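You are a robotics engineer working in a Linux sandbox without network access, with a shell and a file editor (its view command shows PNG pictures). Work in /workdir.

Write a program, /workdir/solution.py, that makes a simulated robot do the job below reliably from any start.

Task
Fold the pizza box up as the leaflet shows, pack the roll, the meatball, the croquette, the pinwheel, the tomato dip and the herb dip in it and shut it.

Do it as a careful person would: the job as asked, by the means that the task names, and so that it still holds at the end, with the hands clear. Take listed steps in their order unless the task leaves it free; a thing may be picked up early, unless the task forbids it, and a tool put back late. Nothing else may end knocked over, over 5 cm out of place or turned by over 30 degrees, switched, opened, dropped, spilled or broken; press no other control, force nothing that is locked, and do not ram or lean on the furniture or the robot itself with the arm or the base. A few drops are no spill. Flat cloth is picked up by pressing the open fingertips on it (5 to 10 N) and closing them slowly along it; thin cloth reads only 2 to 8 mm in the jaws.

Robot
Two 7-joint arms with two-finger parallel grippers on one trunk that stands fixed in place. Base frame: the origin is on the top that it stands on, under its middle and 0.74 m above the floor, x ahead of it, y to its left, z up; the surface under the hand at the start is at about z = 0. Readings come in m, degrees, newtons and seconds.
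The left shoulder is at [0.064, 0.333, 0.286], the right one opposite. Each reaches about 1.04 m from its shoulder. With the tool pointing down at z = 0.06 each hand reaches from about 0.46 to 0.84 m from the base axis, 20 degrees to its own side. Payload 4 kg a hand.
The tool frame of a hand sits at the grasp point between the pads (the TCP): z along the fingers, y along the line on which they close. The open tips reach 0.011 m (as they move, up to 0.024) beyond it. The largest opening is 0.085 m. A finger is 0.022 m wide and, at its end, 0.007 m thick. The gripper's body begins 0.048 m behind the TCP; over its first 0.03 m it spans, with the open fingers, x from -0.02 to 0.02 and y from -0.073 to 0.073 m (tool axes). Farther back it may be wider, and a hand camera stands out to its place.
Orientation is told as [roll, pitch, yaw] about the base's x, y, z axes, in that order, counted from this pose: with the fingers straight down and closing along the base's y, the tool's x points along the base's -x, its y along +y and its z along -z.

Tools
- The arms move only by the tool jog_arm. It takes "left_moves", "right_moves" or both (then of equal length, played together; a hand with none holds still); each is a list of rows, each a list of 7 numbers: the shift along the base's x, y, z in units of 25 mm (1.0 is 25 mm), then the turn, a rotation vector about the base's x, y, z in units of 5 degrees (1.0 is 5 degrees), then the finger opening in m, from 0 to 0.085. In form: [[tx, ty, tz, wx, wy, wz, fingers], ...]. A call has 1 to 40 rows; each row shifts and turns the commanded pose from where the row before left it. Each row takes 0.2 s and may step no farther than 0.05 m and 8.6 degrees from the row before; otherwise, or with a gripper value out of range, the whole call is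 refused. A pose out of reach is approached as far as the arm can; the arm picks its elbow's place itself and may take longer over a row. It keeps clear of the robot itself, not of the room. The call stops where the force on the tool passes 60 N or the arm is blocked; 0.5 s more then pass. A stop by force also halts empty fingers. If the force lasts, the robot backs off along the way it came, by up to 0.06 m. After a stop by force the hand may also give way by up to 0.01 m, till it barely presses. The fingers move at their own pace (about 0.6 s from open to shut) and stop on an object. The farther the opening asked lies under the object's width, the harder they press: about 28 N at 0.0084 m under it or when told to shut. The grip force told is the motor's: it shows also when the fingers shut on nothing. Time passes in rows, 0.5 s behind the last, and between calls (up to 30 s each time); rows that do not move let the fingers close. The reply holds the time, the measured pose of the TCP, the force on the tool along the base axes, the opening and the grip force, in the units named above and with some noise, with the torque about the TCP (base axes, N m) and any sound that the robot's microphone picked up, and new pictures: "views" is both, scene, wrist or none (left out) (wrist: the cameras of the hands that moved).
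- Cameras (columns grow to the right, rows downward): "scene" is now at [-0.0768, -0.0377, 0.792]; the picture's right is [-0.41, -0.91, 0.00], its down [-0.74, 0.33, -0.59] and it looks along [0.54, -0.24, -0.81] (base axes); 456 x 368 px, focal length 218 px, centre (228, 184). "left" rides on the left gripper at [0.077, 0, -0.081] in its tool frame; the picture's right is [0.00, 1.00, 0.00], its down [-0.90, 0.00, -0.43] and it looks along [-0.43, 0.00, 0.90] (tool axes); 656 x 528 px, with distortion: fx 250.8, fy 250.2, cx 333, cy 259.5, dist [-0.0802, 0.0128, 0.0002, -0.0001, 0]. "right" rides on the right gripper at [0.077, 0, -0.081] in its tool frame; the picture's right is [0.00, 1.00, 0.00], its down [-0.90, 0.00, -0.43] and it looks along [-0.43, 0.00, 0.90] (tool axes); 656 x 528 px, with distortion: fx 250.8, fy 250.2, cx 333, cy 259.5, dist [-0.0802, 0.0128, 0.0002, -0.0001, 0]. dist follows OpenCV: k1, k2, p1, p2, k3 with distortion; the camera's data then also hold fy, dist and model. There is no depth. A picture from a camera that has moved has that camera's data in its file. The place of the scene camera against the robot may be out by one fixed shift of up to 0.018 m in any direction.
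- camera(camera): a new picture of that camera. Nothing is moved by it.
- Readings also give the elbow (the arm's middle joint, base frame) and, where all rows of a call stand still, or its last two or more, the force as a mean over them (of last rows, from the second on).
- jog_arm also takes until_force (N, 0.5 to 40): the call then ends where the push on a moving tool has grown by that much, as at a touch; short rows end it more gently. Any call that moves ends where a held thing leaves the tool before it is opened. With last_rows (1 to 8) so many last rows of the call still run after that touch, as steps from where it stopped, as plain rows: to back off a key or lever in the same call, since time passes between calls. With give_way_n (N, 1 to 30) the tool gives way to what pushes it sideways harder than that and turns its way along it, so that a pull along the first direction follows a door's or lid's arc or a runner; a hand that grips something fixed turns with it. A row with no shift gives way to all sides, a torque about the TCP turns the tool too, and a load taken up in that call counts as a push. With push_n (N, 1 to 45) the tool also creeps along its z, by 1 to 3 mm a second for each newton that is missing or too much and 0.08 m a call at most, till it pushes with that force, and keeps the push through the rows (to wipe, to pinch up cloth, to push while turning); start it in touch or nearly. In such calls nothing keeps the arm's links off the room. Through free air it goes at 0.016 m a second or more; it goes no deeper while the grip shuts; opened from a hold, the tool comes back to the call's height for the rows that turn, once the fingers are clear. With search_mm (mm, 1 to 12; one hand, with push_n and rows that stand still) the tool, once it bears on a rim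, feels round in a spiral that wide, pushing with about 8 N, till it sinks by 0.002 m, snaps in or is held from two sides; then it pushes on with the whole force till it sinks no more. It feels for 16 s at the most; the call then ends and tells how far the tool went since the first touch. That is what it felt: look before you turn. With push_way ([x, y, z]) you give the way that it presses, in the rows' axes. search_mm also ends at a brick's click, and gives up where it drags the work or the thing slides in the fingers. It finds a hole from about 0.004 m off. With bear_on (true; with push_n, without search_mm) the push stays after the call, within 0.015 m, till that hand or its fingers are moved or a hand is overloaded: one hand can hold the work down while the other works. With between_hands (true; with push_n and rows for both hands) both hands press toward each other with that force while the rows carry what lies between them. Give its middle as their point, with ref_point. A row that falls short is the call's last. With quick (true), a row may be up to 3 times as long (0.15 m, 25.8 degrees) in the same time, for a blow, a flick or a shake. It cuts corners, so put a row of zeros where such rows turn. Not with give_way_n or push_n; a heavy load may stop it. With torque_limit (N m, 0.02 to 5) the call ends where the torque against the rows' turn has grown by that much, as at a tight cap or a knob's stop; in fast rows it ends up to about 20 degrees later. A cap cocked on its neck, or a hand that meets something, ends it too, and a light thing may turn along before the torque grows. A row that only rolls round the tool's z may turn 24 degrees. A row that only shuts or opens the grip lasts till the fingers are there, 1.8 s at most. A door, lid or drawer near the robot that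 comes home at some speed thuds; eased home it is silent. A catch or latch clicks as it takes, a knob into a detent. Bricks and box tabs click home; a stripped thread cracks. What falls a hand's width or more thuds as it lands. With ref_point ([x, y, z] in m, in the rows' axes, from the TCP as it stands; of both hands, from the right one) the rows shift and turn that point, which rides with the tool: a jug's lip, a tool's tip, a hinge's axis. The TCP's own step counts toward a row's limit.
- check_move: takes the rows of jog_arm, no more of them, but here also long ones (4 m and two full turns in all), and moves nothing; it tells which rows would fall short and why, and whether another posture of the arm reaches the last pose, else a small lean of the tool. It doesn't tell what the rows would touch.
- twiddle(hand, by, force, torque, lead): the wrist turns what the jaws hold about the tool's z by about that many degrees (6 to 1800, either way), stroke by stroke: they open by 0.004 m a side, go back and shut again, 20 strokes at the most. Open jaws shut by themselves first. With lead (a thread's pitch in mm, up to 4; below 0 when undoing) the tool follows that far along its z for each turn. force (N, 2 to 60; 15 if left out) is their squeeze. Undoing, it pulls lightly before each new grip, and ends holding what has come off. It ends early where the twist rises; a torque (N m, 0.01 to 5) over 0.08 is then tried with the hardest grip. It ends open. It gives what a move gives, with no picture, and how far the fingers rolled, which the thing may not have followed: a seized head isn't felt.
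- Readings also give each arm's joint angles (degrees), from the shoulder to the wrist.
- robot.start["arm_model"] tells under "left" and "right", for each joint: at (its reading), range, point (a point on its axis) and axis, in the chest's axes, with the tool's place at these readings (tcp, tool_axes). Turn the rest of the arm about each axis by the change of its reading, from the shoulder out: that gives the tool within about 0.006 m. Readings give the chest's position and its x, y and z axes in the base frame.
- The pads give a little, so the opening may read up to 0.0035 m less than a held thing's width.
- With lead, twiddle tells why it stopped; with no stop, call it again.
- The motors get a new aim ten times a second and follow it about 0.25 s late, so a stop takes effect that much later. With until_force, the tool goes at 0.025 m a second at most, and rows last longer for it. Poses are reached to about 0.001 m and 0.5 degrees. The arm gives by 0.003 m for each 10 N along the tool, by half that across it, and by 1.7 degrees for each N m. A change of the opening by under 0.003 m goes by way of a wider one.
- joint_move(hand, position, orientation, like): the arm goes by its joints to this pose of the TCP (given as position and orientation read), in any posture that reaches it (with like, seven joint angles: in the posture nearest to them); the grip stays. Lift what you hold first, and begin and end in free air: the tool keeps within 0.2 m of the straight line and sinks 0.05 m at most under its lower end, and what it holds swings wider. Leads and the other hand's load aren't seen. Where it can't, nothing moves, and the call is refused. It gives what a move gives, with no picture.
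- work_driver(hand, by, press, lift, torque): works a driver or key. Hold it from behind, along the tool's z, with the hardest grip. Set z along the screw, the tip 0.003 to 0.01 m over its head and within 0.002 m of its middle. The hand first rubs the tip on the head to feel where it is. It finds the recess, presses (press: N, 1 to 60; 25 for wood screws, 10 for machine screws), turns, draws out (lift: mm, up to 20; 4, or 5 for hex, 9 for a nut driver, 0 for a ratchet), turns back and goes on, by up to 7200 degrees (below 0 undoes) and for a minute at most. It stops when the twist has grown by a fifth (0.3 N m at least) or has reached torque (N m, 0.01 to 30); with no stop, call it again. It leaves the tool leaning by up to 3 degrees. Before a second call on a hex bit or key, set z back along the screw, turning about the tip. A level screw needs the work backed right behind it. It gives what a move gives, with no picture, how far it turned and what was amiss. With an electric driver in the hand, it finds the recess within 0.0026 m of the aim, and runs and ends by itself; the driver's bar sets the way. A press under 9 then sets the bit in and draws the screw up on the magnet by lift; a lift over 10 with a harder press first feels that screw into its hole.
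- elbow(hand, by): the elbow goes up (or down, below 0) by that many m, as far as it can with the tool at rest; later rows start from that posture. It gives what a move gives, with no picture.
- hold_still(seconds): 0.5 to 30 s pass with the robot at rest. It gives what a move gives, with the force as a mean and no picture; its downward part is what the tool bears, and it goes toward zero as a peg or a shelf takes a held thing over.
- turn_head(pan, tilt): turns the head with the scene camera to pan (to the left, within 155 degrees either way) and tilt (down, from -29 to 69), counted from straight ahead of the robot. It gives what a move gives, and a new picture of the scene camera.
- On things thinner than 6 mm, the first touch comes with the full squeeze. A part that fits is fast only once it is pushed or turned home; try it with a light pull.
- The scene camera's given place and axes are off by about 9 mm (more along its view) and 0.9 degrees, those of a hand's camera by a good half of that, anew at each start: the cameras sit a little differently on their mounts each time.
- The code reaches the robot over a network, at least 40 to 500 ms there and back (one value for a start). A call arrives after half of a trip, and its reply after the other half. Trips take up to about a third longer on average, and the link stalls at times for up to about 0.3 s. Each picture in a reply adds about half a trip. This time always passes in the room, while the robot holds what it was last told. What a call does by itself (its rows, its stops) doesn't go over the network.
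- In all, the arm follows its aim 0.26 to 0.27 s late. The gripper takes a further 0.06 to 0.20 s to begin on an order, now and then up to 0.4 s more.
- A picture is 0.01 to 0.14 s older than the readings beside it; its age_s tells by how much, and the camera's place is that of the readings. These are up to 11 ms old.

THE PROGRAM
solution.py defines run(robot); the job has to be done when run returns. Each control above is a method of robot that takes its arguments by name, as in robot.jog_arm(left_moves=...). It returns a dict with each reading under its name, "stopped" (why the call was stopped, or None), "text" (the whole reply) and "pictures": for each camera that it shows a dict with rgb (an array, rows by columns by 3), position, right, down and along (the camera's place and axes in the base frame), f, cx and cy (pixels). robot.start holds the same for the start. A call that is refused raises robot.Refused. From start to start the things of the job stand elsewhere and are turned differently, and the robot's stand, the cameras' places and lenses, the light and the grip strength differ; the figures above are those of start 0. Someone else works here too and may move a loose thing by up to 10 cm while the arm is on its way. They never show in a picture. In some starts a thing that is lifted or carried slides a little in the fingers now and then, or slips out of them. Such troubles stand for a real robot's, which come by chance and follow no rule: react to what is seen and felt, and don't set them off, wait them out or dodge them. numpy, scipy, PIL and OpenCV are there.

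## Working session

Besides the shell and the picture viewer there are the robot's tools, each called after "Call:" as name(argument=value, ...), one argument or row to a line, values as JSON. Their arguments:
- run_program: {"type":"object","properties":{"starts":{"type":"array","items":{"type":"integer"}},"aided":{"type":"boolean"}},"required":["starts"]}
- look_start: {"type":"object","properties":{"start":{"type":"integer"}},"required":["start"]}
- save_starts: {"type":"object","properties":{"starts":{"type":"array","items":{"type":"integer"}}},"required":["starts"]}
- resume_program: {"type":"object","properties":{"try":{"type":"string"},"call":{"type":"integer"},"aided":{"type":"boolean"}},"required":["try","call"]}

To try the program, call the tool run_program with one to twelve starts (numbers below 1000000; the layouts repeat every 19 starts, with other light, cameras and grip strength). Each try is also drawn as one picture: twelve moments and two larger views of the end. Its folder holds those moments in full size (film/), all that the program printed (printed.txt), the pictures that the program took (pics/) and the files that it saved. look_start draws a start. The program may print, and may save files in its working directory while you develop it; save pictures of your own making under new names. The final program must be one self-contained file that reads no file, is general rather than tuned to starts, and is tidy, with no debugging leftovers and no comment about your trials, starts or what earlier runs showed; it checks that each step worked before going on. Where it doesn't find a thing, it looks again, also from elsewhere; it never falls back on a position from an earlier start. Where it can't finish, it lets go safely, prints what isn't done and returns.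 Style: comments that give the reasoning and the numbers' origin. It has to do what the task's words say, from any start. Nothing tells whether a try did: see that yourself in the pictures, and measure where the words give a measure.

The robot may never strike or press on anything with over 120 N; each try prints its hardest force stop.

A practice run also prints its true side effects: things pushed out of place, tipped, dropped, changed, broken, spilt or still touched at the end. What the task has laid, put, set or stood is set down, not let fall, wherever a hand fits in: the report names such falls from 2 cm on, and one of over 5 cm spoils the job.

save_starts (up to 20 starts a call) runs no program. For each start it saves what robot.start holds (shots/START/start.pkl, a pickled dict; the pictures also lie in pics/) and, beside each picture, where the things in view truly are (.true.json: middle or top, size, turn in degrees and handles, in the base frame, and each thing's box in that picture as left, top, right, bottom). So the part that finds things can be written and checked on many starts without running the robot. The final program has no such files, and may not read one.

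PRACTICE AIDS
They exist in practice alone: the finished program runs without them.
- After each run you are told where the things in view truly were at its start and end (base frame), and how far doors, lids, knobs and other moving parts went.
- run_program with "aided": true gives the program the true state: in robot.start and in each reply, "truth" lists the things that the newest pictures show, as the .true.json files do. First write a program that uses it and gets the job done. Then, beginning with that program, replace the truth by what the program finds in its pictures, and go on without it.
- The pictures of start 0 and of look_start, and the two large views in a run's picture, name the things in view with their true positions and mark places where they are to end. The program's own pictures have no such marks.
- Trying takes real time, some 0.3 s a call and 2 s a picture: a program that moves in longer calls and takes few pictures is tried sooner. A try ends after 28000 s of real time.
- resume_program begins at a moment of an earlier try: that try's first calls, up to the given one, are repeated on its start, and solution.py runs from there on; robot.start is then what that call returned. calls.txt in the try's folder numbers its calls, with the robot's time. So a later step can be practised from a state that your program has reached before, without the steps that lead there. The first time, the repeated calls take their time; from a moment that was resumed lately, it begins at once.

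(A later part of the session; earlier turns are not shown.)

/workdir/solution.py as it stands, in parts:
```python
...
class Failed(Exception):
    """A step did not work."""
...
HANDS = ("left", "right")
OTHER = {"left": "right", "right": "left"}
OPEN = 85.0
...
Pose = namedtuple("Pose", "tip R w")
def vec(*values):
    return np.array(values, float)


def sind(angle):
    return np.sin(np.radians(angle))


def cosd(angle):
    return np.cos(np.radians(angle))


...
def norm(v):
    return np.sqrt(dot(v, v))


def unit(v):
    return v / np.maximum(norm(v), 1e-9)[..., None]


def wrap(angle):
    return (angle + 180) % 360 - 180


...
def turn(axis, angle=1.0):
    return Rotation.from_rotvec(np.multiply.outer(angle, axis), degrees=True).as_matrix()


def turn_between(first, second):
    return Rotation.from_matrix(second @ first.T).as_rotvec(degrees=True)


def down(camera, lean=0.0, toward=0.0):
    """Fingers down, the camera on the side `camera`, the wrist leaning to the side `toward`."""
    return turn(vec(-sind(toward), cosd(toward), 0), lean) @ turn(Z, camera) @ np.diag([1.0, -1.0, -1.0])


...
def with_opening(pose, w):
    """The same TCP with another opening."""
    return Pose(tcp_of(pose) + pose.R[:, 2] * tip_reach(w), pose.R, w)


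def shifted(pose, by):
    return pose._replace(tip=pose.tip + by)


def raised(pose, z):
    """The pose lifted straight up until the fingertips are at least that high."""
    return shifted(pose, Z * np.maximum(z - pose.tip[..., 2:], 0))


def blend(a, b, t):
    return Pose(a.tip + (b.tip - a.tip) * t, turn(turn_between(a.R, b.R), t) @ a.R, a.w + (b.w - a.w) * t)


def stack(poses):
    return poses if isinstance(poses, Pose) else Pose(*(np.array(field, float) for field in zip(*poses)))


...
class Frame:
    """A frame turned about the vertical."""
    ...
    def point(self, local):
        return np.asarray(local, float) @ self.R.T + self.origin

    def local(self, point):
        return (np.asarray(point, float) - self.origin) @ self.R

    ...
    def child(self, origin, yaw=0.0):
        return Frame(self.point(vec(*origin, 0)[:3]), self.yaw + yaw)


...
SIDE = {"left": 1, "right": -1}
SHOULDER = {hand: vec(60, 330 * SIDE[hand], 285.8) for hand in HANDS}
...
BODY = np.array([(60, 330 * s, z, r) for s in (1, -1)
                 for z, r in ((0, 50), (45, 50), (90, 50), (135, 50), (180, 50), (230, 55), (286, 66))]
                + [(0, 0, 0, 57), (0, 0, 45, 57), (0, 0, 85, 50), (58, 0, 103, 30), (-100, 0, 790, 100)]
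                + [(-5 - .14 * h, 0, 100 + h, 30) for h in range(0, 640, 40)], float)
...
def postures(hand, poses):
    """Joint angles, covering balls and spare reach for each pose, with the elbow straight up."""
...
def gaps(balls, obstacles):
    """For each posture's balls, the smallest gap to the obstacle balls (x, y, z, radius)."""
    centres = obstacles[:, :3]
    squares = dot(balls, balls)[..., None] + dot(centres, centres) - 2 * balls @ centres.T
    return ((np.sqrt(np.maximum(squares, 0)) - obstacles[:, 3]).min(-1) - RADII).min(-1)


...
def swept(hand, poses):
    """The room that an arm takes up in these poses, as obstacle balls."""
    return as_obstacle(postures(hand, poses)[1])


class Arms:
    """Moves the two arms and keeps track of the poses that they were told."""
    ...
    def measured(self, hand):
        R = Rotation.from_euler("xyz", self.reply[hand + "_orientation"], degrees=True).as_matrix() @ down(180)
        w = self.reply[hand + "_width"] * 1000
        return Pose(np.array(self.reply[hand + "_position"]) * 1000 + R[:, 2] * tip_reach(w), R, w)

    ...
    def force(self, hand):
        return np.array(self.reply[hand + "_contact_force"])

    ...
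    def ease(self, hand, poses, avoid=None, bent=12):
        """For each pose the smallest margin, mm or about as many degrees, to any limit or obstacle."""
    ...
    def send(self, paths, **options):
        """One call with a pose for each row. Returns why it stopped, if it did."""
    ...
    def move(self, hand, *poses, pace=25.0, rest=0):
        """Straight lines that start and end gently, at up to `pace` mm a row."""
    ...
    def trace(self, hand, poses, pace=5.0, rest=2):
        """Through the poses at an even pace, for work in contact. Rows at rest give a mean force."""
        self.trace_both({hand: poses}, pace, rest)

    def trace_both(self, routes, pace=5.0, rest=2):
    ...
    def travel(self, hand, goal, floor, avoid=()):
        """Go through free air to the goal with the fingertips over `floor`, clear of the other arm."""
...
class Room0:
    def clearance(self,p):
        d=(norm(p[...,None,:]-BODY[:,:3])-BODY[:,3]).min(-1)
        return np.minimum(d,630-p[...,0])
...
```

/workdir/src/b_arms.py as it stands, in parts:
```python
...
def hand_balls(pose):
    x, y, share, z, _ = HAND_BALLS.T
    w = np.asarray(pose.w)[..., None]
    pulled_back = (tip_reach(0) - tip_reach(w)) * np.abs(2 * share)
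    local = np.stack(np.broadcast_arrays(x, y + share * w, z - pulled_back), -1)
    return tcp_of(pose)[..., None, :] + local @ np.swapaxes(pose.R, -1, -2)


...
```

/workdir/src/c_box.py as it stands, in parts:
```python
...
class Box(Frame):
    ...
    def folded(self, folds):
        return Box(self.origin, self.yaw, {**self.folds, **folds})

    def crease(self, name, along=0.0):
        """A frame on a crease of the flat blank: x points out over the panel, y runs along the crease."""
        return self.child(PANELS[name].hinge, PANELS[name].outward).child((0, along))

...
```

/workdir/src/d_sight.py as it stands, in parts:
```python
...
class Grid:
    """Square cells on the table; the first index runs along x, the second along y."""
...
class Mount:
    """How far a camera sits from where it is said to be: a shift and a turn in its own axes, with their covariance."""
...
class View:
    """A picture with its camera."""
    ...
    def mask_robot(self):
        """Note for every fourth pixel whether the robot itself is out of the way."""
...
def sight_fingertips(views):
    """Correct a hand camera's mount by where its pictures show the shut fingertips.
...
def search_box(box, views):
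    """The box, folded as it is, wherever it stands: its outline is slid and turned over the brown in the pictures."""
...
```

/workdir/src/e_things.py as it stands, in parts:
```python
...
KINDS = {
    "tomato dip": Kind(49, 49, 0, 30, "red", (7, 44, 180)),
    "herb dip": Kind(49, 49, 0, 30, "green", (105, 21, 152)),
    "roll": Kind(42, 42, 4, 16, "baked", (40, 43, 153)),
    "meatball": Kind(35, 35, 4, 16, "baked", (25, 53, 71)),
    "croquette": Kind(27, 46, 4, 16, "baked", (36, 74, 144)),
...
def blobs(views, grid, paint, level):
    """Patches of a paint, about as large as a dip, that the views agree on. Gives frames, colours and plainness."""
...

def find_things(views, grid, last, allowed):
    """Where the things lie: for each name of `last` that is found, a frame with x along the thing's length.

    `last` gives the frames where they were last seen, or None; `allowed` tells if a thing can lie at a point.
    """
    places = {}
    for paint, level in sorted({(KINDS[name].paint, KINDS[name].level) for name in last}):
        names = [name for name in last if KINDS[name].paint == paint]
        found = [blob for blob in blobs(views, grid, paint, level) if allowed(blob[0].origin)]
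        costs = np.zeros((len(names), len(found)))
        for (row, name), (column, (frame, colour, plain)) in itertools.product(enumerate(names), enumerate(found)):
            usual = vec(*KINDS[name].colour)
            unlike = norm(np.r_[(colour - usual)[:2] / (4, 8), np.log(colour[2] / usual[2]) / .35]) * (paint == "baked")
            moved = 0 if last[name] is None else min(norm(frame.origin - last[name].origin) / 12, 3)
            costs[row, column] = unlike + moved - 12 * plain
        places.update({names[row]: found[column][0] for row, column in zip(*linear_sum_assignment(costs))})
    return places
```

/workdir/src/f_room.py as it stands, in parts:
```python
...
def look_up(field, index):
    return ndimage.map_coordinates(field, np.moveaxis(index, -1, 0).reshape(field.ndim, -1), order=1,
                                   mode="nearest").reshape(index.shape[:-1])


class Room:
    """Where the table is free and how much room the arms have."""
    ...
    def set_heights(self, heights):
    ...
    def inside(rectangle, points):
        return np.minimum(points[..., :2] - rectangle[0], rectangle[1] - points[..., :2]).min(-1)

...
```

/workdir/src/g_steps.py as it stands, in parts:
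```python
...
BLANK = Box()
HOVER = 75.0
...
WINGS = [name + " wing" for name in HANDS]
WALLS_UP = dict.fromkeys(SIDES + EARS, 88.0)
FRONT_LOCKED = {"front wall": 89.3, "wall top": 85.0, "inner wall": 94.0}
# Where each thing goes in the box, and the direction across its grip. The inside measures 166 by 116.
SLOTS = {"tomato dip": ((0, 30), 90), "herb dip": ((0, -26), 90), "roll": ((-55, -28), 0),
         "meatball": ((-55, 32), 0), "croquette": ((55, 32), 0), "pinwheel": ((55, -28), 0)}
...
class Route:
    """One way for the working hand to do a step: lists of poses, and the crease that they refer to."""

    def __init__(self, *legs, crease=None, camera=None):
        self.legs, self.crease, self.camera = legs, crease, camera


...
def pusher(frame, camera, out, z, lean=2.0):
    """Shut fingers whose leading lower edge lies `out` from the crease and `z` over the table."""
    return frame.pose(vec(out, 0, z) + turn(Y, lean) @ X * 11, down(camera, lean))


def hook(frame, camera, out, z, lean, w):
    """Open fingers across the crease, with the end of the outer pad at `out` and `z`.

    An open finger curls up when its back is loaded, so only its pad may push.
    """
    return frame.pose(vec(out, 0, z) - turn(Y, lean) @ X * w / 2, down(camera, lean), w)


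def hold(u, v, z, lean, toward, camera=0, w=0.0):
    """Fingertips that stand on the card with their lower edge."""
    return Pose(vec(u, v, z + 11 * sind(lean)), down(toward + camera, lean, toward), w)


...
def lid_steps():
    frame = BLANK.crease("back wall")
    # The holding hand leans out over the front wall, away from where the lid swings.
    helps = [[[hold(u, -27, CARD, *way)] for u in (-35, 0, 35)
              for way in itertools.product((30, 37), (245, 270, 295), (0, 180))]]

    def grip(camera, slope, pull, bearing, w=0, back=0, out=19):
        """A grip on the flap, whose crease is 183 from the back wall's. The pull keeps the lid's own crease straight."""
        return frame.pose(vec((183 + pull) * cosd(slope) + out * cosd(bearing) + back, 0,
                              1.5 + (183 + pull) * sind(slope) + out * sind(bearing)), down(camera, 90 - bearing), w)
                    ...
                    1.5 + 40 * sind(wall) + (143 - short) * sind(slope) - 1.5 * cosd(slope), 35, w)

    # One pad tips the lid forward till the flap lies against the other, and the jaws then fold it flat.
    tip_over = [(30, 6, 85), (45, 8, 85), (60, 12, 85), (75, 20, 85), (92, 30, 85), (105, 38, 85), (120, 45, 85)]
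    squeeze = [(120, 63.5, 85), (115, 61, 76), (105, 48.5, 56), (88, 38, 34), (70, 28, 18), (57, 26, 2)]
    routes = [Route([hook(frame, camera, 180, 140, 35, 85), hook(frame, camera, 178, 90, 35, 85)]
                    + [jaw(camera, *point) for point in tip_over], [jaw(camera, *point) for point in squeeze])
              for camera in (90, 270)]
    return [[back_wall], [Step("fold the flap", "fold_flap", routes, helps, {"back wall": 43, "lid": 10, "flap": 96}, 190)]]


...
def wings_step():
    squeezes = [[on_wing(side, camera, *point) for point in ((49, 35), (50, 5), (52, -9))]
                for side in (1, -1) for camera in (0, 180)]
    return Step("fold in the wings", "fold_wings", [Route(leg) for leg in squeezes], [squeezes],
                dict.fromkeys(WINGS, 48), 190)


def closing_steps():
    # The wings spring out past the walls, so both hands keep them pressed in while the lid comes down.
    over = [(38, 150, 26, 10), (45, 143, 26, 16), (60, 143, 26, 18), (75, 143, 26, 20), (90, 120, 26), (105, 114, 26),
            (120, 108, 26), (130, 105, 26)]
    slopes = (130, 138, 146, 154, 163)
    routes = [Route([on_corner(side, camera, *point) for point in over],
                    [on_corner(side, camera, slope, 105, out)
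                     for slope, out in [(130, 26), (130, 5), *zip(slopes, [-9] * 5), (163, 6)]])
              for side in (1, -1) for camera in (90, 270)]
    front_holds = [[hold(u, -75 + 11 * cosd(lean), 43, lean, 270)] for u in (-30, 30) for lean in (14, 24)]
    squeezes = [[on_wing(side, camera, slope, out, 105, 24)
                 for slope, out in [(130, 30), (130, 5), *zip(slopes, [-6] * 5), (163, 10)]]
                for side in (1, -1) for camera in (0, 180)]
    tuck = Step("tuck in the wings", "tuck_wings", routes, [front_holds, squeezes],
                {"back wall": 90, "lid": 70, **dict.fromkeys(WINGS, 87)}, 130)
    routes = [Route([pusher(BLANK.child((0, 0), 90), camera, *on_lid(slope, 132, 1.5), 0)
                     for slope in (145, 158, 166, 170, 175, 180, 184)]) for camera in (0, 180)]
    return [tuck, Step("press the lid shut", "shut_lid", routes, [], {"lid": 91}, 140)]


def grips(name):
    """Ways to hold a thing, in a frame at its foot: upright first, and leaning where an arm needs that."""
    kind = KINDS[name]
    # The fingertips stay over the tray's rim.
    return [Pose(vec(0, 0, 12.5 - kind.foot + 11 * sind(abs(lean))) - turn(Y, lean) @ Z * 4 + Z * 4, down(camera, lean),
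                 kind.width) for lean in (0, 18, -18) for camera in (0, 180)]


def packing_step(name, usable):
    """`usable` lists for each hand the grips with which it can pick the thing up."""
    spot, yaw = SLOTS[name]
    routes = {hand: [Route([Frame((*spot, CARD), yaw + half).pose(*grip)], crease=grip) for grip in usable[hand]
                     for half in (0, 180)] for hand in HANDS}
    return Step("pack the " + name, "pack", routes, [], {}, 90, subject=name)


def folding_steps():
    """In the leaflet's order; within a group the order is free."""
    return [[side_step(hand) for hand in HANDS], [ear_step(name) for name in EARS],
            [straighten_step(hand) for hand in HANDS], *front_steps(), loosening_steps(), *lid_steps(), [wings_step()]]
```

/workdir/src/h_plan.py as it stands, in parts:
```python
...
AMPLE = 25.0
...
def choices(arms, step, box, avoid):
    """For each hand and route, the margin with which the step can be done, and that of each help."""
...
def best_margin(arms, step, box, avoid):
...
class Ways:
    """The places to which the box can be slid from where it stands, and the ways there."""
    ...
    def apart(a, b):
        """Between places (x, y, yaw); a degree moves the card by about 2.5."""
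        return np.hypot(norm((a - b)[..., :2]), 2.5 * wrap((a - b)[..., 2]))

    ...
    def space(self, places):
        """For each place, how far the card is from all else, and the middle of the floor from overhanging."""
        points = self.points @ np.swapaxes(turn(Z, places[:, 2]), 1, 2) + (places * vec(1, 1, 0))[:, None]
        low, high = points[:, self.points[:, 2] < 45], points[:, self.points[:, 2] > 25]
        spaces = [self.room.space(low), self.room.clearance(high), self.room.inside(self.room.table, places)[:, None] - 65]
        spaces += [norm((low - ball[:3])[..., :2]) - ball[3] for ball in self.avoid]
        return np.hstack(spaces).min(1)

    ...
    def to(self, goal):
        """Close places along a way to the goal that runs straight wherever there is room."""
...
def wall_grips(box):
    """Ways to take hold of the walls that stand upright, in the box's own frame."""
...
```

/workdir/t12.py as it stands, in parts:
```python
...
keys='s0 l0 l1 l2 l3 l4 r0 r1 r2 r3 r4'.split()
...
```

```bash
cd /workdir && python3 - <<'E'
s=open('src/h_plan.py').read()
s=s.replace('''        """For each place, how far the card is from all else, and the middle of the floor from overhanging."""''','''        """For each place, how far the card is from all else and from hanging too far over the table's edge."""''')
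s=s.replace('''        spaces = [self.room.space(low), self.room.clearance(high), self.room.inside(self.room.table, places)[:, None] - 65]
''','''        spaces = [self.room.space(low), self.room.clearance(high), self.room.inside(self.room.table, low) + 110,
                  self.room.inside(self.room.table, np.stack([places, points.mean(1)], 1)) - 65]
''')
open('src/h_plan.py','w').write(s)
s=open('src/g_steps.py').read()
s=s.replace('"lid": 10, "flap": 96}, 190)','"lid": 10, "flap": 96})')
s=s.replace('((49, 35), (50, 5), (52, -9))','((49, 60), (49, 35), (50, 5), (52, -9))').replace('dict.fromkeys(WINGS, 48), 190)','dict.fromkeys(WINGS, 48), 110)')
s=s.replace('**dict.fromkeys(WINGS, 87)}, 130)','**dict.fromkeys(WINGS, 87)}, 170)')
s=s.replace('''    """One way for the working hand to do a step: lists of poses, and the crease that they refer to."""

    def __init__(self, *legs, crease=None, camera=None):
        self.legs, self.crease, self.camera = legs, crease, camera''','''    """One way for the working hand to do a step: lists of poses, and what they were made from."""

    def __init__(self, *legs, crease=None, camera=None, grip=None):
        self.legs, self.crease, self.camera, self.grip = legs, crease, camera, grip''').replace('crease=grip)','grip=grip)')
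open('src/g_steps.py','w').write(s)
s=open('src/e_things.py').read()
a=s.index('def find_things')
s=s[:a]+'''def find_things(views, near, allowed):
    """Where things lie: for each name of `near` that is found, a frame at its foot with x along its length.

    `near` gives a point and how far from it the thing is likely to be; `allowed` tells if it can lie at a point.
    """
    places = {}
    for paint in sorted({KINDS[name].paint for name in near}):
        names = [name for name in near if KINDS[name].paint == paint]
        points, reaches = map(np.array, zip(*(near[name] for name in names)))
        # Someone may have moved a thing by 100.
        grid = Grid(points.min(0) - reaches.max() - 140, points.max(0) + reaches.max() + 140, 1.5 + reaches.max() / 400)
        found = [blob for blob in blobs(views, grid, paint, KINDS[names[0]].level) if allowed(blob[0].origin)]
        costs = np.zeros((len(names), len(found)))
        for (row, name), (column, (frame, colour, plain)) in itertools.product(enumerate(names), enumerate(found)):
            usual = vec(*KINDS[name].colour)
            unlike = norm(np.r_[(colour - usual)[:2] / (4, 10), np.log(colour[2] / usual[2]) / .4]) * (paint == "baked")
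            costs[row, column] = unlike + np.clip((norm((frame.origin - points[row])[:2]) - reaches[row]) / 12, 0, 4) - 12 * plain
        for row, column in zip(*linear_sum_assignment(costs)):
            frame = found[column][0]
            places[names[row]] = Frame((*frame.origin[:2], KINDS[names[row]].foot), frame.yaw)
    return places


'''
open('src/e_things.py','w').write(s)
E
cat > src/i_worker.py <<'E'
# ---------------------------------------------------------------- looking, moving about and handling things

HIGH = 350.0
# Places (x, y toward the arm's own side, the camera's side) from which the hands look over the table.
PARKED = (340, 400, -90)
INNER_LOOKOUTS = [PARKED, (450, 250, 10), (380, -60, -90), (250, -20, 180), (450, 60, 60)]
OUTER_LOOKOUTS = [(330, 650, -90), (170, 640, 90)]


def lookout(hand, x, y, camera):
    return Pose(vec(x, y * SIDE[hand], HIGH), down(camera * SIDE[hand]), 0.0)


class Worker:
    """The robot with what it knows of the table, and the moves that all steps are made of."""

    def __init__(self, robot):
        self.robot, self.room = robot, Room()
        self.arms = Arms(robot, self.room)
        self.mounts, self.things = {}, {}
        self.box = BLANK
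        self.hover = HIGH
        self.holder = None
        self.carried = None

    def view(self, camera):
        return View(self.robot.camera(camera=camera)["pictures"][camera], self.mounts[camera],
                    np.vstack([BODY] + [self.arms.balls(hand) for hand in HANDS]))

    def tour(self, hand, places):
        """Views from those of the places that the room allows; the hand ends parked."""
        views = []
        for pose in [lookout(hand, *place) for place in places]:
            if self.arms.ease(hand, [pose])[0] > 0:
                self.approach(hand, pose)
                views.append(self.view(hand))
        self.approach(hand, lookout(hand, *PARKED))
        return views

    def survey(self):
        """Find the blank, correct the cameras by it, find the things and map the table."""
        arms, raising = self.arms, {}
        for hand in HANDS:
            # Farther than 540 from its shoulder an arm can't get its hand that high.
            outward = (arms.told[hand].tip - SHOULDER[hand]) * vec(1, 1, 0)
            raising[hand] = [shifted(raised(arms.told[hand], HIGH), -unit(outward) * max(0, norm(outward) - 540))._replace(w=0)]
        arms.trace_both(raising, pace=12)
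        for _ in range(3):
            self.mounts = {camera: Mount(camera) for camera in HANDS + ("scene",)}
            for hand in HANDS:
                self.tour(hand, [])
            arms.reply = self.robot.turn_head(pan=0, tilt=62)
            tours = [self.tour(hand, INNER_LOOKOUTS) for hand in HANDS] + [[self.view("scene")]]
            views = sum(tours, [])
            for tour in tours[:2]:
                sight_fingertips(tour)
            for view in views:
                view.mask_robot()
            self.box, _, met = fit_box(search_box(BLANK, [tour[0] for tour in tours]), views, 8, RIGID, calibrate=True)
            if met > .8:
                break
        else:
            raise Failed("the flat blank was not found")
        self.room.survey(views, self.box, {})
        for hand in HANDS:
            if self.box.origin[1] * SIDE[hand] > 0:
                views += self.tour(hand, OUTER_LOOKOUTS)
        self.find(views, dict.fromkeys(KINDS, (self.box.origin, 450)))
        if "croquette" in self.things:
            # Drawings on the leaflet are as brown as most of the food, but none is as orange as the croquette.
            self.find(views, {name: (self.things["croquette"].origin, 115) for name in KINDS if KINDS[name].foot})
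        for name in KINDS.keys() - self.things.keys():
            self.seek(name, self.box.origin)
        self.room.survey(views, self.box, self.things)

    def find(self, views, near):
        """Update the places of the things in `near`; returns the names of those that were seen."""
        card = self.box.points()
        found = find_things(views, near, lambda point: norm((card - point)[:, :2]).min() > 15
                            and self.room.inside(self.room.table, point) > 0)
        self.things.update(found)
        return found.keys()

    def last_seen(self, reach=5):
        return {name: (frame.origin, reach) for name, frame in self.things.items()}

    def seek(self, name, point):
        """Look for a thing from all sides."""
        for hand in HANDS:
            self.tour(hand, [])
        views = sum((self.tour(hand, OUTER_LOOKOUTS + INNER_LOOKOUTS) for hand in HANDS), [self.view("scene")])
        if name not in self.find(views, {**self.last_seen(), name: (point, 300)}):
            raise Failed("the %s was not found" % name)

    def look(self, expected=None, doubt=4.0):
        """Fit the box to new pictures; `expected` has the folds that should have changed. Returns all folds."""
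        guess = self.box.folded(expected or {})
        doubts = {name: 15 if name in (expected or {}) else 4 if guess.folds[name] else .05 for name in CREASES}
        views = [self.view(camera) for camera in self.mounts]
        box, _, met = fit_box(guess, views, doubt, doubts)
        if met < .6:
            wider = max((fit_box(start, views, 15, doubts) for start in (guess, search_box(guess, views))), key=lambda fit: fit[2])
            if wider[2] > met + .15:
                box, _, met = wider
        self.box = Box(box.origin, box.yaw, {name: box.folds[name] for name in CREASES if doubts[name] > 1})
        if norm(box.origin - guess.origin) + 2 * abs(wrap(box.yaw - guess.yaw)) > 15 + 3 * doubt:
            raise Failed("the box is not where it was")
        return self.box.folds

    def placed(self, poses):
        return [self.box.pose(*pose) for pose in poses]

    def thing_balls(self, *but):
        return np.array([(*frame.origin[:2], 8, KINDS[name].length / 2 + 4) for name, frame in self.things.items()
                         if name not in but]).reshape(-1, 4)

    def rise(self, hand):
        pose = self.arms.told[hand]
        heights = [z for z in (self.hover, (self.hover + HOVER) / 2) if self.arms.ease(hand, [raised(pose, z)])[0] > 0]
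        if pose.tip[2] < (heights + [HOVER])[0] - 1:
            self.arms.move(hand, raised(pose, (heights + [HOVER])[0]))
        if self.holder == hand:
            self.holder = None

    def make_way(self, hand, needed):
        """Take this hand aside if it is near the balls `needed`."""
        arms = self.arms
        if gaps(arms.balls(hand)[:, :3], needed) > 35:
            return
        self.rise(hand)
        needed = np.vstack([needed, arms.balls(OTHER[hand]), self.box.balls()])
        places = [Frame(SHOULDER[hand][:2], yaw).pose((r, 0, z), down(camera), arms.told[hand].w)
                  for yaw in range(-90, 91, 15) for r in (270, 340, 410, 480) for z in (130, 220, 330)
                  for camera in (-120, -60, 0, 60, 120)]
        places = [place for place, ease in zip(places, arms.ease(hand, places)) if ease > 15]
        joints, balls, _ = postures(hand, places)
        merit = np.minimum([gaps(some, needed) for some in balls], 70) - np.abs(joints - arms.joints(hand)).max(1) / 10
        arms.travel(hand, places[np.argmax(merit)], HOVER, [self.box.balls()])

    def approach(self, hand, pose):
        """Bring a hand to hover over a pose."""
        arms, goal = self.arms, raised(pose, self.hover)
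        self.rise(hand)
        if self.holder != OTHER[hand]:
            self.make_way(OTHER[hand], swept(hand, [pose, goal]))
        if abs(arms.told[hand].w - pose.w) > 1:
            arms.move(hand, arms.told[hand]._replace(w=pose.w), rest=2)
        arms.travel(hand, goal, min(goal.tip[2], arms.told[hand].tip[2]), [self.box.balls()])

    def press(self, hand, pose, force):
        """Press down at the pose with that force; the arm gives by 1 for each 2.5 to 4.5 N."""
        depth = force / 4.5
        for _ in range(4):
            self.arms.trace(hand, [shifted(pose, -depth * Z)], pace=4, rest=3)
            felt = self.arms.force(hand)[2]
            if felt > .85 * force:
                return
            depth += min((force - felt) / 2.8, 8)
        raise Failed("the hand met nothing to press on")

    def bear_on(self, hand, local, force):
        """Set a hand on the box at a pose in the box's frame, after a last look, and press."""
        self.approach(hand, self.box.pose(*local))
        self.look()
        self.arms.move(hand, shifted(self.box.pose(*local), 4 * Z))
        self.press(hand, self.box.pose(*local), force)
        self.holder = hand

    def follow(self, grips, way):
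        """The hand and grip that can follow the box farthest along the way, and how many of its places that is."""
        best = []
        for hand, grip in itertools.product(HANDS, grips):
            poses = stack([Frame(place[:2], place[2]).pose(*grip) for place in way])
            eases = np.minimum.accumulate(np.minimum(*(self.arms.ease(hand, raised(poses, z), self.thing_balls())
                                                       for z in (0, HOVER))))
            count = np.sum(eases > 3)
            merit = min(eases[count - 1], AMPLE) - 100 * (1 + grip.R[2, 2]) - norm(grip.tip - vec(0, 60, 0)) / 30
            best.append((count, merit, hand, grip))
        count, _, hand, grip = max(best, key=lambda entry: entry[:2])
        if count < 2:
            raise Failed("no hand can move the box")
        return hand, grip, count

    def move_box(self, goal):
        """Slide the box over the table to the place (x, y, yaw)."""
        arms, self.hover = self.arms, HOVER
        for _ in range(10):
            card = self.box.at((0, 0), 0).balls()
            grips = [grip for grip in wall_grips(self.box) if gaps(hand_balls(stack([grip, raised(grip, HOVER)])), card).min() > 5]
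            here = vec(*self.box.origin[:2], self.box.yaw)
            goal = goal if grips else np.r_[goal[:2], here[2]]
            if Ways.apart(here, goal) < 7:
                return
            way = Ways(self.room, self.box, self.thing_balls()).to(goal)
            for hand in HANDS:
                self.rise(hand)
            if not grips:
                self.drag(way[:9])
                continue
            hand, grip, count = self.follow(grips, way)
            boxes = [self.box.at(place[:2], place[2]) for place in way[:count]]
            poses = [box.pose(grip.tip, grip.R) for box in boxes]
            self.make_way(OTHER[hand], np.vstack([swept(hand, poses[::-6])] + [box.balls()[::3] for box in boxes[::-6]]))
            self.approach(hand, self.box.pose(*grip))
            self.look()
            arms.move(hand, self.box.pose(*grip))
            if arms.grip(hand, 0) < 1.5:
                raise Failed("the fingers missed the wall")
            arms.trace(hand, poses[1:], pace=14)
            arms.grip(hand, 26)
            self.box = boxes[-1]
            self.rise(hand)
            self.look(doubt=8)
        raise Failed("the box does not follow")

    def drag(self, way):
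        """Drag the flat blank under the fingertips, which slip so that it follows 0.7 of their stroke."""
        stroke = (way[-1] - way[0]) * vec(1, 1, 0) / .7
        grips = [hold(u, v, CARD, lean, toward, camera, 60) for u, v in ((0, 0), (0, 30), (0, -30), (45, 0), (-45, 0))
                 for lean, camera in ((0, 0), (20, 0), (20, 180)) for toward in range(0, 360, 45)]
        hand, grip, count = self.follow(grips, np.linspace(way[0], way[0] + stroke, 9))
        stroke *= (count - 1) / 8
        self.make_way(OTHER[hand], swept(hand, [shifted(self.box.pose(*grip), stroke * t) for t in (0, 1)]))
        self.bear_on(hand, grip, 25)
        self.arms.trace(hand, [shifted(self.arms.told[hand], stroke)], pace=8)
        self.box = self.box.at(self.box.origin + .7 * stroke, self.box.yaw)
        self.rise(hand)
        self.look(doubt=15)

    def grasp(self, name, hand, grip, place=None):
        """The best pose for that grip on a thing where it lies, or at another place, and its margin."""
        place, kind = place or self.things[name], KINDS[name]
        poses = [with_opening(place.child((0, 0), yaw).pose(*grip), kind.width + 16)
                 for yaw in range(0, 360, 15 if kind.width == kind.length else 180)]
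        avoid = np.vstack([self.thing_balls(name), self.box.balls(8)])
        # The map is too coarse for the last 30 down to the tray.
        margins = np.min([self.arms.ease(hand, raised(stack(poses), z), avoid) for z in (45, 90)]
                         + [gaps(hand_balls(stack(poses)), avoid) + 15], 0)
        best = np.argmax(np.minimum(margins, AMPLE) - np.abs(postures(hand, poses)[0][:, 6]) / 100)
        return poses[best], margins[best]

    def usable_grips(self, name, place=None):
        """For each hand the grips with which it can take a thing: the upright one if possible."""
        upright, *leaning = grips(name)
        return {hand: [upright] if self.grasp(name, hand, upright, place)[1] > 5 else
                [grip for grip in leaning if self.grasp(name, hand, grip, place)[1] > 5] for hand in HANDS}

    def lower(self, hand, pose, force, pace):
        """Go down toward the pose till something is touched; returns whether it was."""
        start = self.arms.told[hand]
        count = min(int(norm(pose.tip - start.tip) / pace) + 1, 40)
        return bool(self.arms.send({hand: [blend(start, pose, (k + 1) / count) for k in range(count)]}, until_force=force))

    def check_held(self, hand, name):
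        if not KINDS[name].width - 12 < self.arms.measured(hand).w < KINDS[name].length + 5:
            raise Failed("the %s is not between the fingers" % name)

    def pick_up(self, name, hand, grip):
        for _ in range(4):
            self.approach(hand, self.grasp(name, hand, grip)[0])
            if name not in self.find([self.view(hand)], {other: place for other, place in self.last_seen().items()
                                                         if KINDS[other].paint == KINDS[name].paint}):
                self.seek(name, self.things[name].origin)
            pose, margin = self.grasp(name, hand, grip)
            if margin < 0:
                raise Failed("the %s is out of this hand's reach" % name)
            here = self.arms.told[hand]
            if norm((pose.tip - here.tip)[:2]) < 10 and norm(turn_between(here.R, pose.R)) < 35:
                break
        else:
            raise Failed("the %s does not stay in one place" % name)
        self.arms.move(hand, raised(pose, 45))
        if self.lower(hand, pose, 5, 4):
            raise Failed("the fingers came down on something")
        self.arms.grip(hand, 0)
        self.check_held(hand, name)
        self.carried = hand, name, self.arms.told[hand]
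        self.rise(hand)
        self.check_held(hand, name)

    def set_down(self, pose):
        """Carry the thing in the hand to the pose, lower it until it stands, and let go."""
        hand, name, _ = self.carried
        pose = with_opening(pose, 0)
        self.approach(hand, pose)
        self.arms.move(hand, shifted(pose, 48 * Z))
        self.check_held(hand, name)
        if self.lower(hand, shifted(pose, 12 * Z), 6, 5):
            raise Failed("something is in the way of the " + name)
        self.lower(hand, shifted(pose, -7 * Z), 2.5, 1.2)
        self.check_held(hand, name)
        self.arms.grip(hand, self.arms.measured(hand).w + 11)
        self.carried = None
        self.rise(hand)


E
cat > src/j_job.py <<'E'
# ---------------------------------------------------------------- the job

class Job(Worker):
    def __init__(self, robot):
        super().__init__(robot)
        self.folding, self.closing = folding_steps(), closing_steps()
        self.done = []
        self.tries = 0

    def take_up(self, step):
        """Choose a hand, a route and the other hand's poses for a step."""
        arms, options = self.arms, []
        for _, choice in choices(arms, step, self.box, self.thing_balls()):
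            if choice.margin <= 0:
                continue
            other, helps = OTHER[choice.hand], []
            start = self.box.pose(*choice.route.legs[0][0])
            merit = min(choice.margin, AMPLE) - np.abs(postures(choice.hand, start)[0] - arms.joints(choice.hand)).max() / 90
            for phase, margins in enumerate(choice.helps):
                poses = stack(self.placed([poses[0] for poses in step.helps[phase]]))
                # A hand that holds the box already had best stay, and the more upright it is the better it presses.
                stays = (norm((poses.tip - arms.told[other].tip)[:, :2]) < 12) & (self.holder == other) & (margins > 6) & (
                    np.abs(poses.R - arms.told[other].R).max((1, 2)) < .1)
                merits = (np.minimum(margins, min(choice.margin, AMPLE)) + 15 * stays - 20 * (1 + poses.R[:, 2, 2])
                          - np.abs(postures(other, poses)[0] - arms.joints(other)).max(1) / 180 - 99 * (margins <= 0))
                merit += merits.max() - min(choice.margin, AMPLE)
                helps.append(None if stays[np.argmax(merits)] else step.helps[phase][np.argmax(merits)])
            options.append((merit, choice.hand, choice.route, helps))
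        if not options:
            raise Failed("the arms cannot do this where the box stands")
        return max(options, key=lambda option: option[0])[1:]

    def begin(self, step, force=44):
        """Have one hand hold the box down and the other hover where it starts to work."""
        hand, route, helps = self.take_up(step)
        if helps[0] is not None:
            self.rise(hand)
            self.bear_on(OTHER[hand], helps[0][0], force)
        self.approach(hand, self.box.pose(*route.legs[0][0]))
        self.look()
        return hand, route, helps

    def finish(self, step, hand, **least):
        """Lift the hand and see that the creases rest at these angles at least."""
        self.rise(hand)
        folds = self.look(step.folds)
        for name, angle in least.items():
            if folds[name] < angle:
                raise Failed("the %s rests at only %.0f degrees" % (name, folds[name]))

    def prise(self, hand, route, length):
        """Lift a flat panel by friction on its 3 mm edge, so far that it stays off the table."""
        arms = self.arms
        frame = self.box.child(route.crease.origin, route.crease.yaw)
        arms.move(hand, pusher(frame, route.camera, length + 7, -.7))
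        # A crease yields at 0.19 N m, and with a friction of 0.55 a push of 15 N gives that with a margin.
        wanted, bite = 15 + 2 * self.tries, 6.0
        for _ in range(5):
            arms.trace(hand, [pusher(frame, route.camera, length - bite, -.7)], rest=3)
            felt = arms.force(hand) @ frame.R[:, 0]
            if felt > wanted - 2:
                break
            bite += min(.6 * (wanted - felt), 5)
        else:
            raise Failed("the card's edge gives way")
        # The fingers now tell where the edge really is.
        give = (arms.measured(hand).tip - arms.told[hand].tip) @ frame.R[:, 0] + 1
        frame = frame.child((give - bite, 0))
        arms.trace(hand, [pusher(frame, route.camera, (length - give) * cosd(a) - .5 * give * sind(a),
                                 (length - .4 * give) * sind(a) - .7) for a in np.linspace(0, 55, 8)])
        lifted = norm(arms.force(hand)) > 1.5
        arms.trace(hand, [pusher(frame, route.camera, length + 7, (length - 3) * sind(55))], pace=8, rest=0)
        if not lifted:
            raise Failed("the fingers slipped off the card's edge")

    def push_up(self, step, length):
        """Get under the step's panel and push it along its route."""
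        hand, route, _ = self.begin(step)
        if self.box.folds[step.subject] < 14:
            self.prise(hand, route, length)
            self.look({step.subject: 22})
        poses = self.placed(route.legs[0])
        self.arms.trace(hand, poses, pace=7, rest=1)
        return hand, poses

    def fold_side(self, step):
        arms = self.arms
        hand, poses = self.push_up(step, 39.5)
        low, depth = poses[-1].tip[2], 0
        while arms.measured(hand).tip[2] > low + 1 and arms.force(hand)[2] < 30 and depth < 16:
            depth += np.clip(arms.measured(hand).tip[2] - low, 1.5, 4)
            arms.trace(hand, [shifted(poses[-1], -depth * Z)], rest=3)
        arms.trace(hand, poses[-2:-7:-1], pace=9, rest=0)
        self.finish(step, hand, **{step.subject: 75})

    def loosen(self, step):
        hand, poses = self.push_up(step, 32)
        self.arms.trace(hand, [raised(poses[0], 20)], pace=9, rest=0)
        self.finish(step, hand, **{step.subject: 12})

    def fold_ear(self, step):
        hand, route, _ = self.begin(step)
        stroke, back = map(self.placed, route.legs)
        self.arms.move(hand, stroke[0])
        self.arms.trace(hand, stroke + back, pace=9, rest=0)
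        self.finish(step, hand, **{step.subject: 68})

    def straighten(self, step):
        """Folding the ears pulls the sides open, and the front wall won't roll over unless they are upright."""
        hand, route, _ = self.begin(step)
        self.arms.move(hand, *self.placed(route.legs[0]))
        self.finish(step, hand, **{step.subject: 78})

    def raise_front(self, step):
        hand, route, _ = self.begin(step)
        if self.box.folds["wall top"] + 2 * self.box.folds["front wall"] < 10:
            self.prise(hand, route, 42.8)
        self.approach(hand, self.box.pose(*route.legs[1][0]))
        self.look({"wall top": 13})
        poses = self.placed(route.legs[1])
        self.arms.move(hand, poses[0])
        self.arms.trace(hand, poses + poses[:3:-1], pace=8)
        self.finish(step, hand, **{"front wall": 25})

    def lock_front(self, step):
        arms = self.arms
        hand, route, _ = self.begin(step)
        roll = self.placed(route.legs[0])
        arms.move(hand, roll[0])
        arms.trace(hand, roll, pace=6)
        arms.move(hand, self.box.pose(*route.legs[1][0]), rest=2)
        self.look({"front wall": 50, "wall top": 56, "inner wall": 22})
        arms.trace(hand, self.placed(route.legs[1]), pace=5, rest=5)
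        # Both walls with an ear between them measure 9.3; tabs that stick on the floor leave about 18.
        squeezed, clicks = arms.measured(hand).w < 13, arms.clicks

        def jaws(*points):
            return self.placed([hook(route.crease, route.camera, out, z, 0, w) for out, z, w in points])

        arms.trace(hand, jaws((-3, 20, 0), (-3, 14, 0), (-3, 9, 0)), pace=5)
        arms.trace(hand, jaws(*[(10, 13, 28)] * 4, (10, 70, 28), *[(-4, 70, 0)] * 4, (-4, 48, 0)), pace=8)
        if not squeezed:
            raise Failed("the inner wall did not come up against the front wall")
        self.press(hand, jaws((-4, 42, 0))[0], 18)
        self.finish(step, hand, **({} if arms.clicks >= clicks + 2 else {"front wall": 83}))

    def raise_back(self, step):
        arms = self.arms
        hand, route, _ = self.begin(step, 30)
        take, swing = map(self.placed, route.legs)
        arms.move(hand, *take)
        if arms.grip(hand, 0) < 1.5:
            raise Failed("the fingers missed the flap")
        arms.trace(hand, swing, pace=6)
        arms.grip(hand, 60)
        arms.move(hand, shifted(arms.told[hand], -45 * arms.told[hand].R[:, 2]))
        self.finish(step, hand, **{"back wall": 25})

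    def fold_flap(self, step):
        arms = self.arms
        hand, route, _ = self.begin(step, 30)
        tip_over, squeeze = map(self.placed, route.legs)
        arms.move(hand, tip_over[1])
        arms.trace(hand, tip_over[2:] + squeeze, pace=6, rest=5)
        arms.grip(hand, 75)
        arms.move(hand, shifted(arms.told[hand], -60 * arms.told[hand].R[:, 2]))
        self.finish(step, hand, flap=80)

    def fold_wings(self, step):
        hand, route, (other,) = self.take_up(step)
        legs = {hand: route.legs[0], OTHER[hand]: other}
        for hand in HANDS:
            self.rise(hand)
        for hand, leg in legs.items():
            self.approach(hand, self.box.pose(*leg[0]))
            self.holder = hand
        self.look()
        self.arms.trace_both({hand: self.placed(leg + leg[::-1]) for hand, leg in legs.items()}, pace=7)
        self.box = self.box.folded(step.folds)
        for hand in HANDS:
            self.rise(hand)
        self.look(step.folds, doubt=10)

    def pack(self, step):
        name = step.subject
        hand, route, _ = self.take_up(packing_step(name, self.usable_grips(name)))
        self.rise(OTHER[hand])
        self.pick_up(name, hand, route.grip)
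        self.approach(hand, with_opening(self.box.pose(*route.legs[0][0]), 0))
        self.look()
        self.set_down(self.box.pose(*route.legs[0][0]))
        del self.things[name]

    def tuck_wings(self, step):
        arms = self.arms
        hand, route, (_, squeeze) = self.begin(step, 16)
        other, over = OTHER[hand], self.placed(route.legs[0])
        arms.move(hand, over[0])
        arms.trace(hand, over, pace=6)
        # The lid no longer pushes the box along, so the holding hand can go to the other wing.
        arms.move(other, shifted(arms.told[other], 18 * Z), shifted(arms.told[other], self.box.R @ vec(0, -45, 35)))
        self.box = self.box.folded({"back wall": 90, "lid": 40})
        arms.travel(other, self.box.pose(*shifted(squeeze[0], np.sign(squeeze[0].tip) * X * 25)), HOVER, [self.box.balls()])
        self.look()
        arms.move(other, self.box.pose(*squeeze[0]))
        arms.trace_both({hand: self.placed(route.legs[1]), other: self.placed(squeeze)}, pace=6)
        self.rise(other)
        self.finish(step, hand, lid=55)

    def shut_lid(self, step):
        hand, route, _ = self.take_up(step)
        self.approach(hand, self.box.pose(*route.legs[0][0]))
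        self.look()
        for pose in self.placed(route.legs[0]):
            self.arms.trace(hand, [pose], pace=6)
            if norm(self.arms.force(hand)) > 25:
                raise Failed("the lid is blocked")
        self.finish(step, hand, lid=84)

    def clear_way(self, stations):
        """Set aside the dips that stand where the box or the hands will need to be."""
        card = np.vstack([box.at(place[:2], place[2]).points() for box, way, _ in stations for place in way[::-3]])
        taken = np.ones(COARSE.shape, bool)
        taken[tuple(np.round(COARSE.index(card)).astype(int).T)] = False
        # The fingers work up to 50 beside the card.
        away = ndimage.distance_transform_edt(taken, COARSE.cell) - 50
        last = stations[-1][0].folded({"back wall": 43, "lid": 10, "flap": 96})
        points, self.hover = COARSE.points().reshape(-1, 3), 90
        for name in [name for name in self.things if not KINDS[name].foot]:
            present = look_up(away, COARSE.index(self.things[name].origin[None]))[0]
            if present > 35:
                continue
            room = np.min([away.ravel(), self.room.space(points) - 10, self.room.inside(self.room.table, points) - 20]
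                          + [norm(points - ball[:3]) - ball[3] - 10 for ball in self.thing_balls(name)]
                          + [norm(points - foot[:3]) - foot[3] - 70 for foot in BODY[BODY[:, 2] == 0]], 0)
            merit = np.minimum(room, 55) - norm(points - self.things[name].origin) / 60
            sources = self.usable_grips(name)
            for index in [index for index in np.argsort(-merit)[::3] if room[index] > max(present, 22)]:
                place = Frame(points[index])
                able = [(hand, grip) for hand in HANDS for grip in sources[hand] if self.grasp(name, hand, grip, place)[1] > 12]
                if able and best_margin(self.arms, packing_step(name, self.usable_grips(name, place)), last, None) > 8:
                    self.pick_up(name, *able[0])
                    self.set_down(self.grasp(name, *able[0], place)[0])
                    self.things[name] = place
                    break

    def let_go(self):
        """Put back what is in the hand, let go of the card and draw the hands back."""
        arms = self.arms
        if self.carried:
            hand, name, source = self.carried
            if arms.measured(hand).w > KINDS[name].width - 12:
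                self.set_down(source)
            self.carried = None
        for hand in sorted(HANDS, key=lambda hand: hand == self.holder):
            if arms.measured(hand).w > arms.told[hand].w + 1.5:
                arms.grip(hand, min(arms.measured(hand).w + 20, OPEN))
            self.rise(hand)

    def remaining(self):
        packing = [packing_step(name, self.usable_grips(name)) for name in KINDS if name in self.things]
        return [rest for rest in ([step for step in group if step.name not in self.done]
                                  for group in self.folding + [packing + self.closing]) if rest]

    def work(self):
        """Plan and do what remains; after a mishap let go, look and plan anew."""
        self.survey()
        for mishaps in itertools.count():
            try:
                if mishaps:
                    self.let_go()
                    self.look(doubt=15)
                stations = plan_stations(self.arms, self.remaining(), self.box, self.thing_balls("tomato dip", "herb dip"))
                self.clear_way(stations)
                for _, way, steps in stations:
                    self.move_box(way[-1])
                    for step in steps:
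                        self.do(step)
                return
            except Failed as failure:
                self.tries += 1
                if self.tries > 3 or mishaps > 12:
                    raise
                print("Trying again:", failure)

    def do(self, step):
        self.hover = step.hover
        getattr(self, step.action)(step)
        self.done.append(step.name)
        self.tries = 0


E
python3 - <<'E'
s=open('/workdir/src/g_steps.py').read()
s=s.replace('''    return [Pose(vec(0, 0, 12.5 - kind.foot + 11 * sind(abs(lean))) - turn(Y, lean) @ Z * 4 + Z * 4, down(camera, lean),
                 kind.width) for lean in (0, 18, -18) for camera in (0, 180)]''','''    return [hold(-6 * sind(lean), 0, 12.5 - kind.foot, lean, 0, camera, kind.width)
            for lean, camera in ((0, 0), (18, 0), (18, 180))]''')
open('/workdir/src/g_steps.py','w').write(s)
E
cat > dev/harness.py <<'E'
# ---- development harness
import pickle, sys, time, zlib
np.set_printoptions(precision=1,suppress=True,linewidth=200)
_log=open('log.txt','w'); _pics=open('views.pkl','wb')
def note(*a): print(*[round(float(x),1) if isinstance(x,(float,np.floating)) else x for x in a],file=_log,flush=True)
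class Spy:
    def __init__(s,robot): s.r=robot; s.start=robot.start; s.Refused=robot.Refused; s.n=0; s.job=None; s.seen={}; s.recent=[]
    def __getattr__(s,name):
        def call(**kw):
            s.n+=1
            try: r=getattr(s.r,name)(**kw)
            except s.Refused as e:
                note(f'#{s.n} REFUSED',name,e); raise
            if name in('jog_arm','joint_move'):
                j=s.job; j.arms.reply=r; f=sys._getframe(1)
                while f.f_locals.get('self') is j.arms: f=f.f_back
                B=j.box; t=f'#{s.n} {r["clock"]:.0f}s {f.f_code.co_name} '
                quiet=True
                for h in HANDS:
                    if h+'_moves' in kw or kw.get('hand')==h:
                        m=j.arms.measured(h); F=B.R.T@j.arms.force(h)
                        t+=f'{h[0]}{B.local(m.tip)} '+(f'w{m.w:.1f} F{F} ' if name=='jog_arm' else f'JM{np.round(j.arms.joints(h)).astype(int)}')
                        quiet&=norm(F)<2 or f.f_code.co_name=='press'
                ex=[l[:140] for l in r['text'].split('\n') if not l.startswith(('left_','right_','clock','chest','head','stops so')) and 'joints allow' not in l]
                note(('!' if ex else '.' if quiet else '-')+t,*ex)
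            for c,p in (r.get('pictures') or {}).items():
                s.seen.update({t['name']:t for t in r.get('truth') or []}); s.recent.append(s.n)
                pickle.dump(dict(n=s.n,name=c,cam=dict(p,rgb=cv2.imencode('.jpg',p['rgb'][...,::-1],[1,96,cv2.IMWRITE_JPEG_SAMPLING_FACTOR,cv2.IMWRITE_JPEG_SAMPLING_FACTOR_444])[1]),truth=r.get('truth'),reply={k:v for k,v in s.job.arms.reply.items() if k not in('pictures','truth')}),_pics); _pics.flush()
            return r
        return call
def true_box(seen):
    b=seen.get('pizza box')
    if not b: return None
    P=[(vec(0,-1.75),b['centre'])]+[(vec(*v),seen['pizza box '+n][k]) for n,k,v in (('inside','top',(0,0)),('left side','pivot',(-96.5,-1.75)),('right side','pivot',(96.5,-1.75)),('front wall','pivot',(0,-78.2)),('back wall','pivot',(0,74.7))) if 'pizza box '+n in seen]
    a=np.array([p[0] for p in P]);c=np.array([p[1][:2] for p in P])*1000
    ys=b['yaw']+np.linspace(-.5,.5,21); e=[np.var(c-a@turn(Z,y)[:2,:2].T,0).sum()+.1*(y-b['yaw'])**2 for y in ys]; y=ys[np.argmin(e)]
    return Box((c-a@turn(Z,y)[:2,:2].T).mean(0),y,{k[10:].replace('lid ',''):v['now'] for k,v in seen.items() if k.startswith('pizza box') and 'now' in v})
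def _ab(n): return ''.join(x[0] for x in n.split()).upper()
_fit=fit_box; _fits=[]
def fit_box(*a,**k):
    r=_fit(*a,**k); _fits.append(r); return r
_look=Worker.look; _last={}
def look(self,expected=None,*a,**k):
    s=self.robot; s.seen={}; s.recent=[]; _fits.clear(); before=self.box
    try: return _look(self,expected,*a,**k)
    finally:
        b=self.box; T=true_box(s.seen)
        pickle.dump(dict(look=s.n,views=list(s.recent),before=(before.origin,before.yaw,before.folds),expected=expected,args=(a,k),mounts={c:vars(m) for c,m in self.mounts.items()},after=(b.origin,b.yaw,b.folds)),_pics); _pics.flush()
        t=f'L#{s.n} ({b.origin[0]:.0f},{b.origin[1]:.0f},{b.yaw:.1f}) met'+'/'.join(f'{f[2]:.2f}' for f in _fits[:1]+_fits[1:][-2:])
        if T: t+=f' err{T.local(b.origin)[:2]} {wrap(b.yaw-T.yaw):.1f}'
        for n in CREASES:
            tr=T.folds[n] if T and any(q[10:].replace('lid ','')==n for q in s.seen) else None
            if abs(b.folds[n]-_last.get(n,0))>5 or n in (expected or {}) or (tr is not None and abs(tr-b.folds[n])>7): _last[n]=b.folds[n]; t+=f' {_ab(n)}={b.folds[n]:.0f}'+('' if tr is None else f'({tr:.0f})')
        note(t)
Worker.look=look
_find=Worker.find
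def find(self,views,near,*a):
    r=_find(self,views,near,*a); S=self.robot.seen
    note(f'T#{self.robot.n}',*[f"{n[:3]}({f.origin[0]:.0f},{f.origin[1]:.0f})"+(f"e{norm((f.origin-np.array(S[n]['centre'])*1000)[:2]):.1f}"+(f"y{(f.yaw-S[n]['yaw']+90)%180-90:.0f}" if n=='croquette' else '') if n in S else '') for n,f in self.things.items() if n in r])
    return r
Worker.find=find
_plan=plan_stations
def plan_stations(*a):
    t=time.process_time(); st=_plan(*a)
    note(f'PLAN {time.process_time()-t:.0f}s',' | '.join(f"({b.origin[0]:.0f},{b.origin[1]:.0f},{b.yaw:.0f}) {len(ss)}" for b,w,ss in st)); return st
_hist={}
def mark(j,name):
    note(f'== {name} at call {j.robot.n}')
    P=lambda f:(f.origin,f.yaw)
    if 'room' not in _hist: _hist['room']=(j.room.table,j.room.free.clip(-99,99).astype(np.int8),j.room.heights.astype(np.int16))
    _hist[j.robot.n]=dict(n=j.robot.n,box=(*P(j.box),j.box.folds),things={k:P(f) for k,f in j.things.items()},mounts={c:dict(vars(m)) for c,m in j.mounts.items()},told={h:tuple(p) for h,p in j.arms.told.items()},plain=dict(done=list(j.done),holder=j.holder,hover=j.hover))
    pickle.dump(_hist,open('hist.pkl','wb'))
def _wrap(name,label):
    f=getattr(Job,name)
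    def g(self,*a):
        n=self.robot.n
        try: r=f(self,*a)
        except Failed as e: note(f'FAILED #{self.robot.n}',label(*a),':',e); raise
        if self.robot.n>n: mark(self,label(*a))
        if STOP and STOP in label(*a): raise SystemError('stop')
        return r
    setattr(Job,name,g)
def _restore(j):
    d,room=pickle.loads(zlib.decompress(RESUME)); j.robot.n=d['n']; j.box=Box(*d['box']); j.things={k:Frame(*f) for k,f in d['things'].items()}
    for c,m in d['mounts'].items(): vars(j.mounts.setdefault(c,Mount(c))).update(m)
    j.arms.told={h:Pose(*p) for h,p in d['told'].items()}; vars(j).update(d['plain'])
    j.room.table=room[0]; j.room.free=room[1].astype(float); j.room.heights=room[2]; j.room.set_heights(room[2])
if RESUME: Job.survey=_restore
_sh=Room.set_heights
def _set(self,h): self.heights=h; _sh(self,h)
Room.set_heights=_set
_wrap('do',lambda s:s.name); _wrap('survey',lambda:'survey'); _wrap('clear_way',lambda s:'cleared'); _wrap('move_box',lambda g:'moved')
def run(robot):
    import traceback, resource
    spy=Spy(robot); j=spy.job=Job(spy)
    try: j.work(); note('DONE')
    except Exception as e: note('EXC',repr(e),[f'{f.name}:{f.lineno}' for f in traceback.extract_tb(e.__traceback__)][1:])
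    note('END',f'{j.arms.reply["clock"]:.0f}s cpu {time.process_time():.0f} mem {resource.getrusage(0).ru_maxrss//1024}')
E
cat > mk.sh <<'E'
#!/bin/bash
# mk.sh [stop=TEXT] [RUN CALL]
cd /workdir; python3 - "$@" <<'P'
import sys,pickle,glob,zlib
a=sys.argv[1:]; r=None; stop=None
if a and a[0].startswith('stop='): stop=a.pop(0)[5:]
if a:
    h=pickle.load(open(glob.glob(f'runs/{a[0]}*/hist.pkl')[0],'rb')); r=zlib.compress(pickle.dumps((h[int(a[1])],h['room'])))
open('solution.py','w').write(''.join(open(f).read() for f in sorted(glob.glob('src/[a-j]*.py')))+f'RESUME={r!r}\nSTOP={stop!r}\n'+open('dev/harness.py').read())
P
python3 -m py_compile solution.py
E
cat > lg <<'E'
#!/bin/bash
# lg RUN [from [to]] : log without quiet lines; lg -s RUNS.. : summary
cd /workdir
if [ "$1" = -s ]; then shift; for r in "$@"; do for d in runs/${r}_*; do echo "## $(basename $d): $(grep -c '^== ' $d/log.txt) marks; $(grep '^== ' $d/log.txt | tail -1)"; grep -E '^(FAILED|EXC|DONE|END)|REFUSED' $d/log.txt | cut -c1-200; done; done; exit; fi
awk -v a=${2:-0} -v b=${3:-99999} -v all=$4 '{if(match($0,/#[0-9]+/))n=substr($0,RSTART+1,RLENGTH-1)+0; if(n>=a&&n<=b&&(all!=""||substr($0,1,1)!="."))print}' runs/${1}_*/log.txt | sed 's/  */ /g; s/\[ /[/g; s/ \]/]/g' | cut -c1-230
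E
chmod +x lg; ./mk.sh; python3 -m pyflakes solution.py 2>/dev/null | head; wc solution.py
```

```text
  2026  12766 105838 solution.py
```

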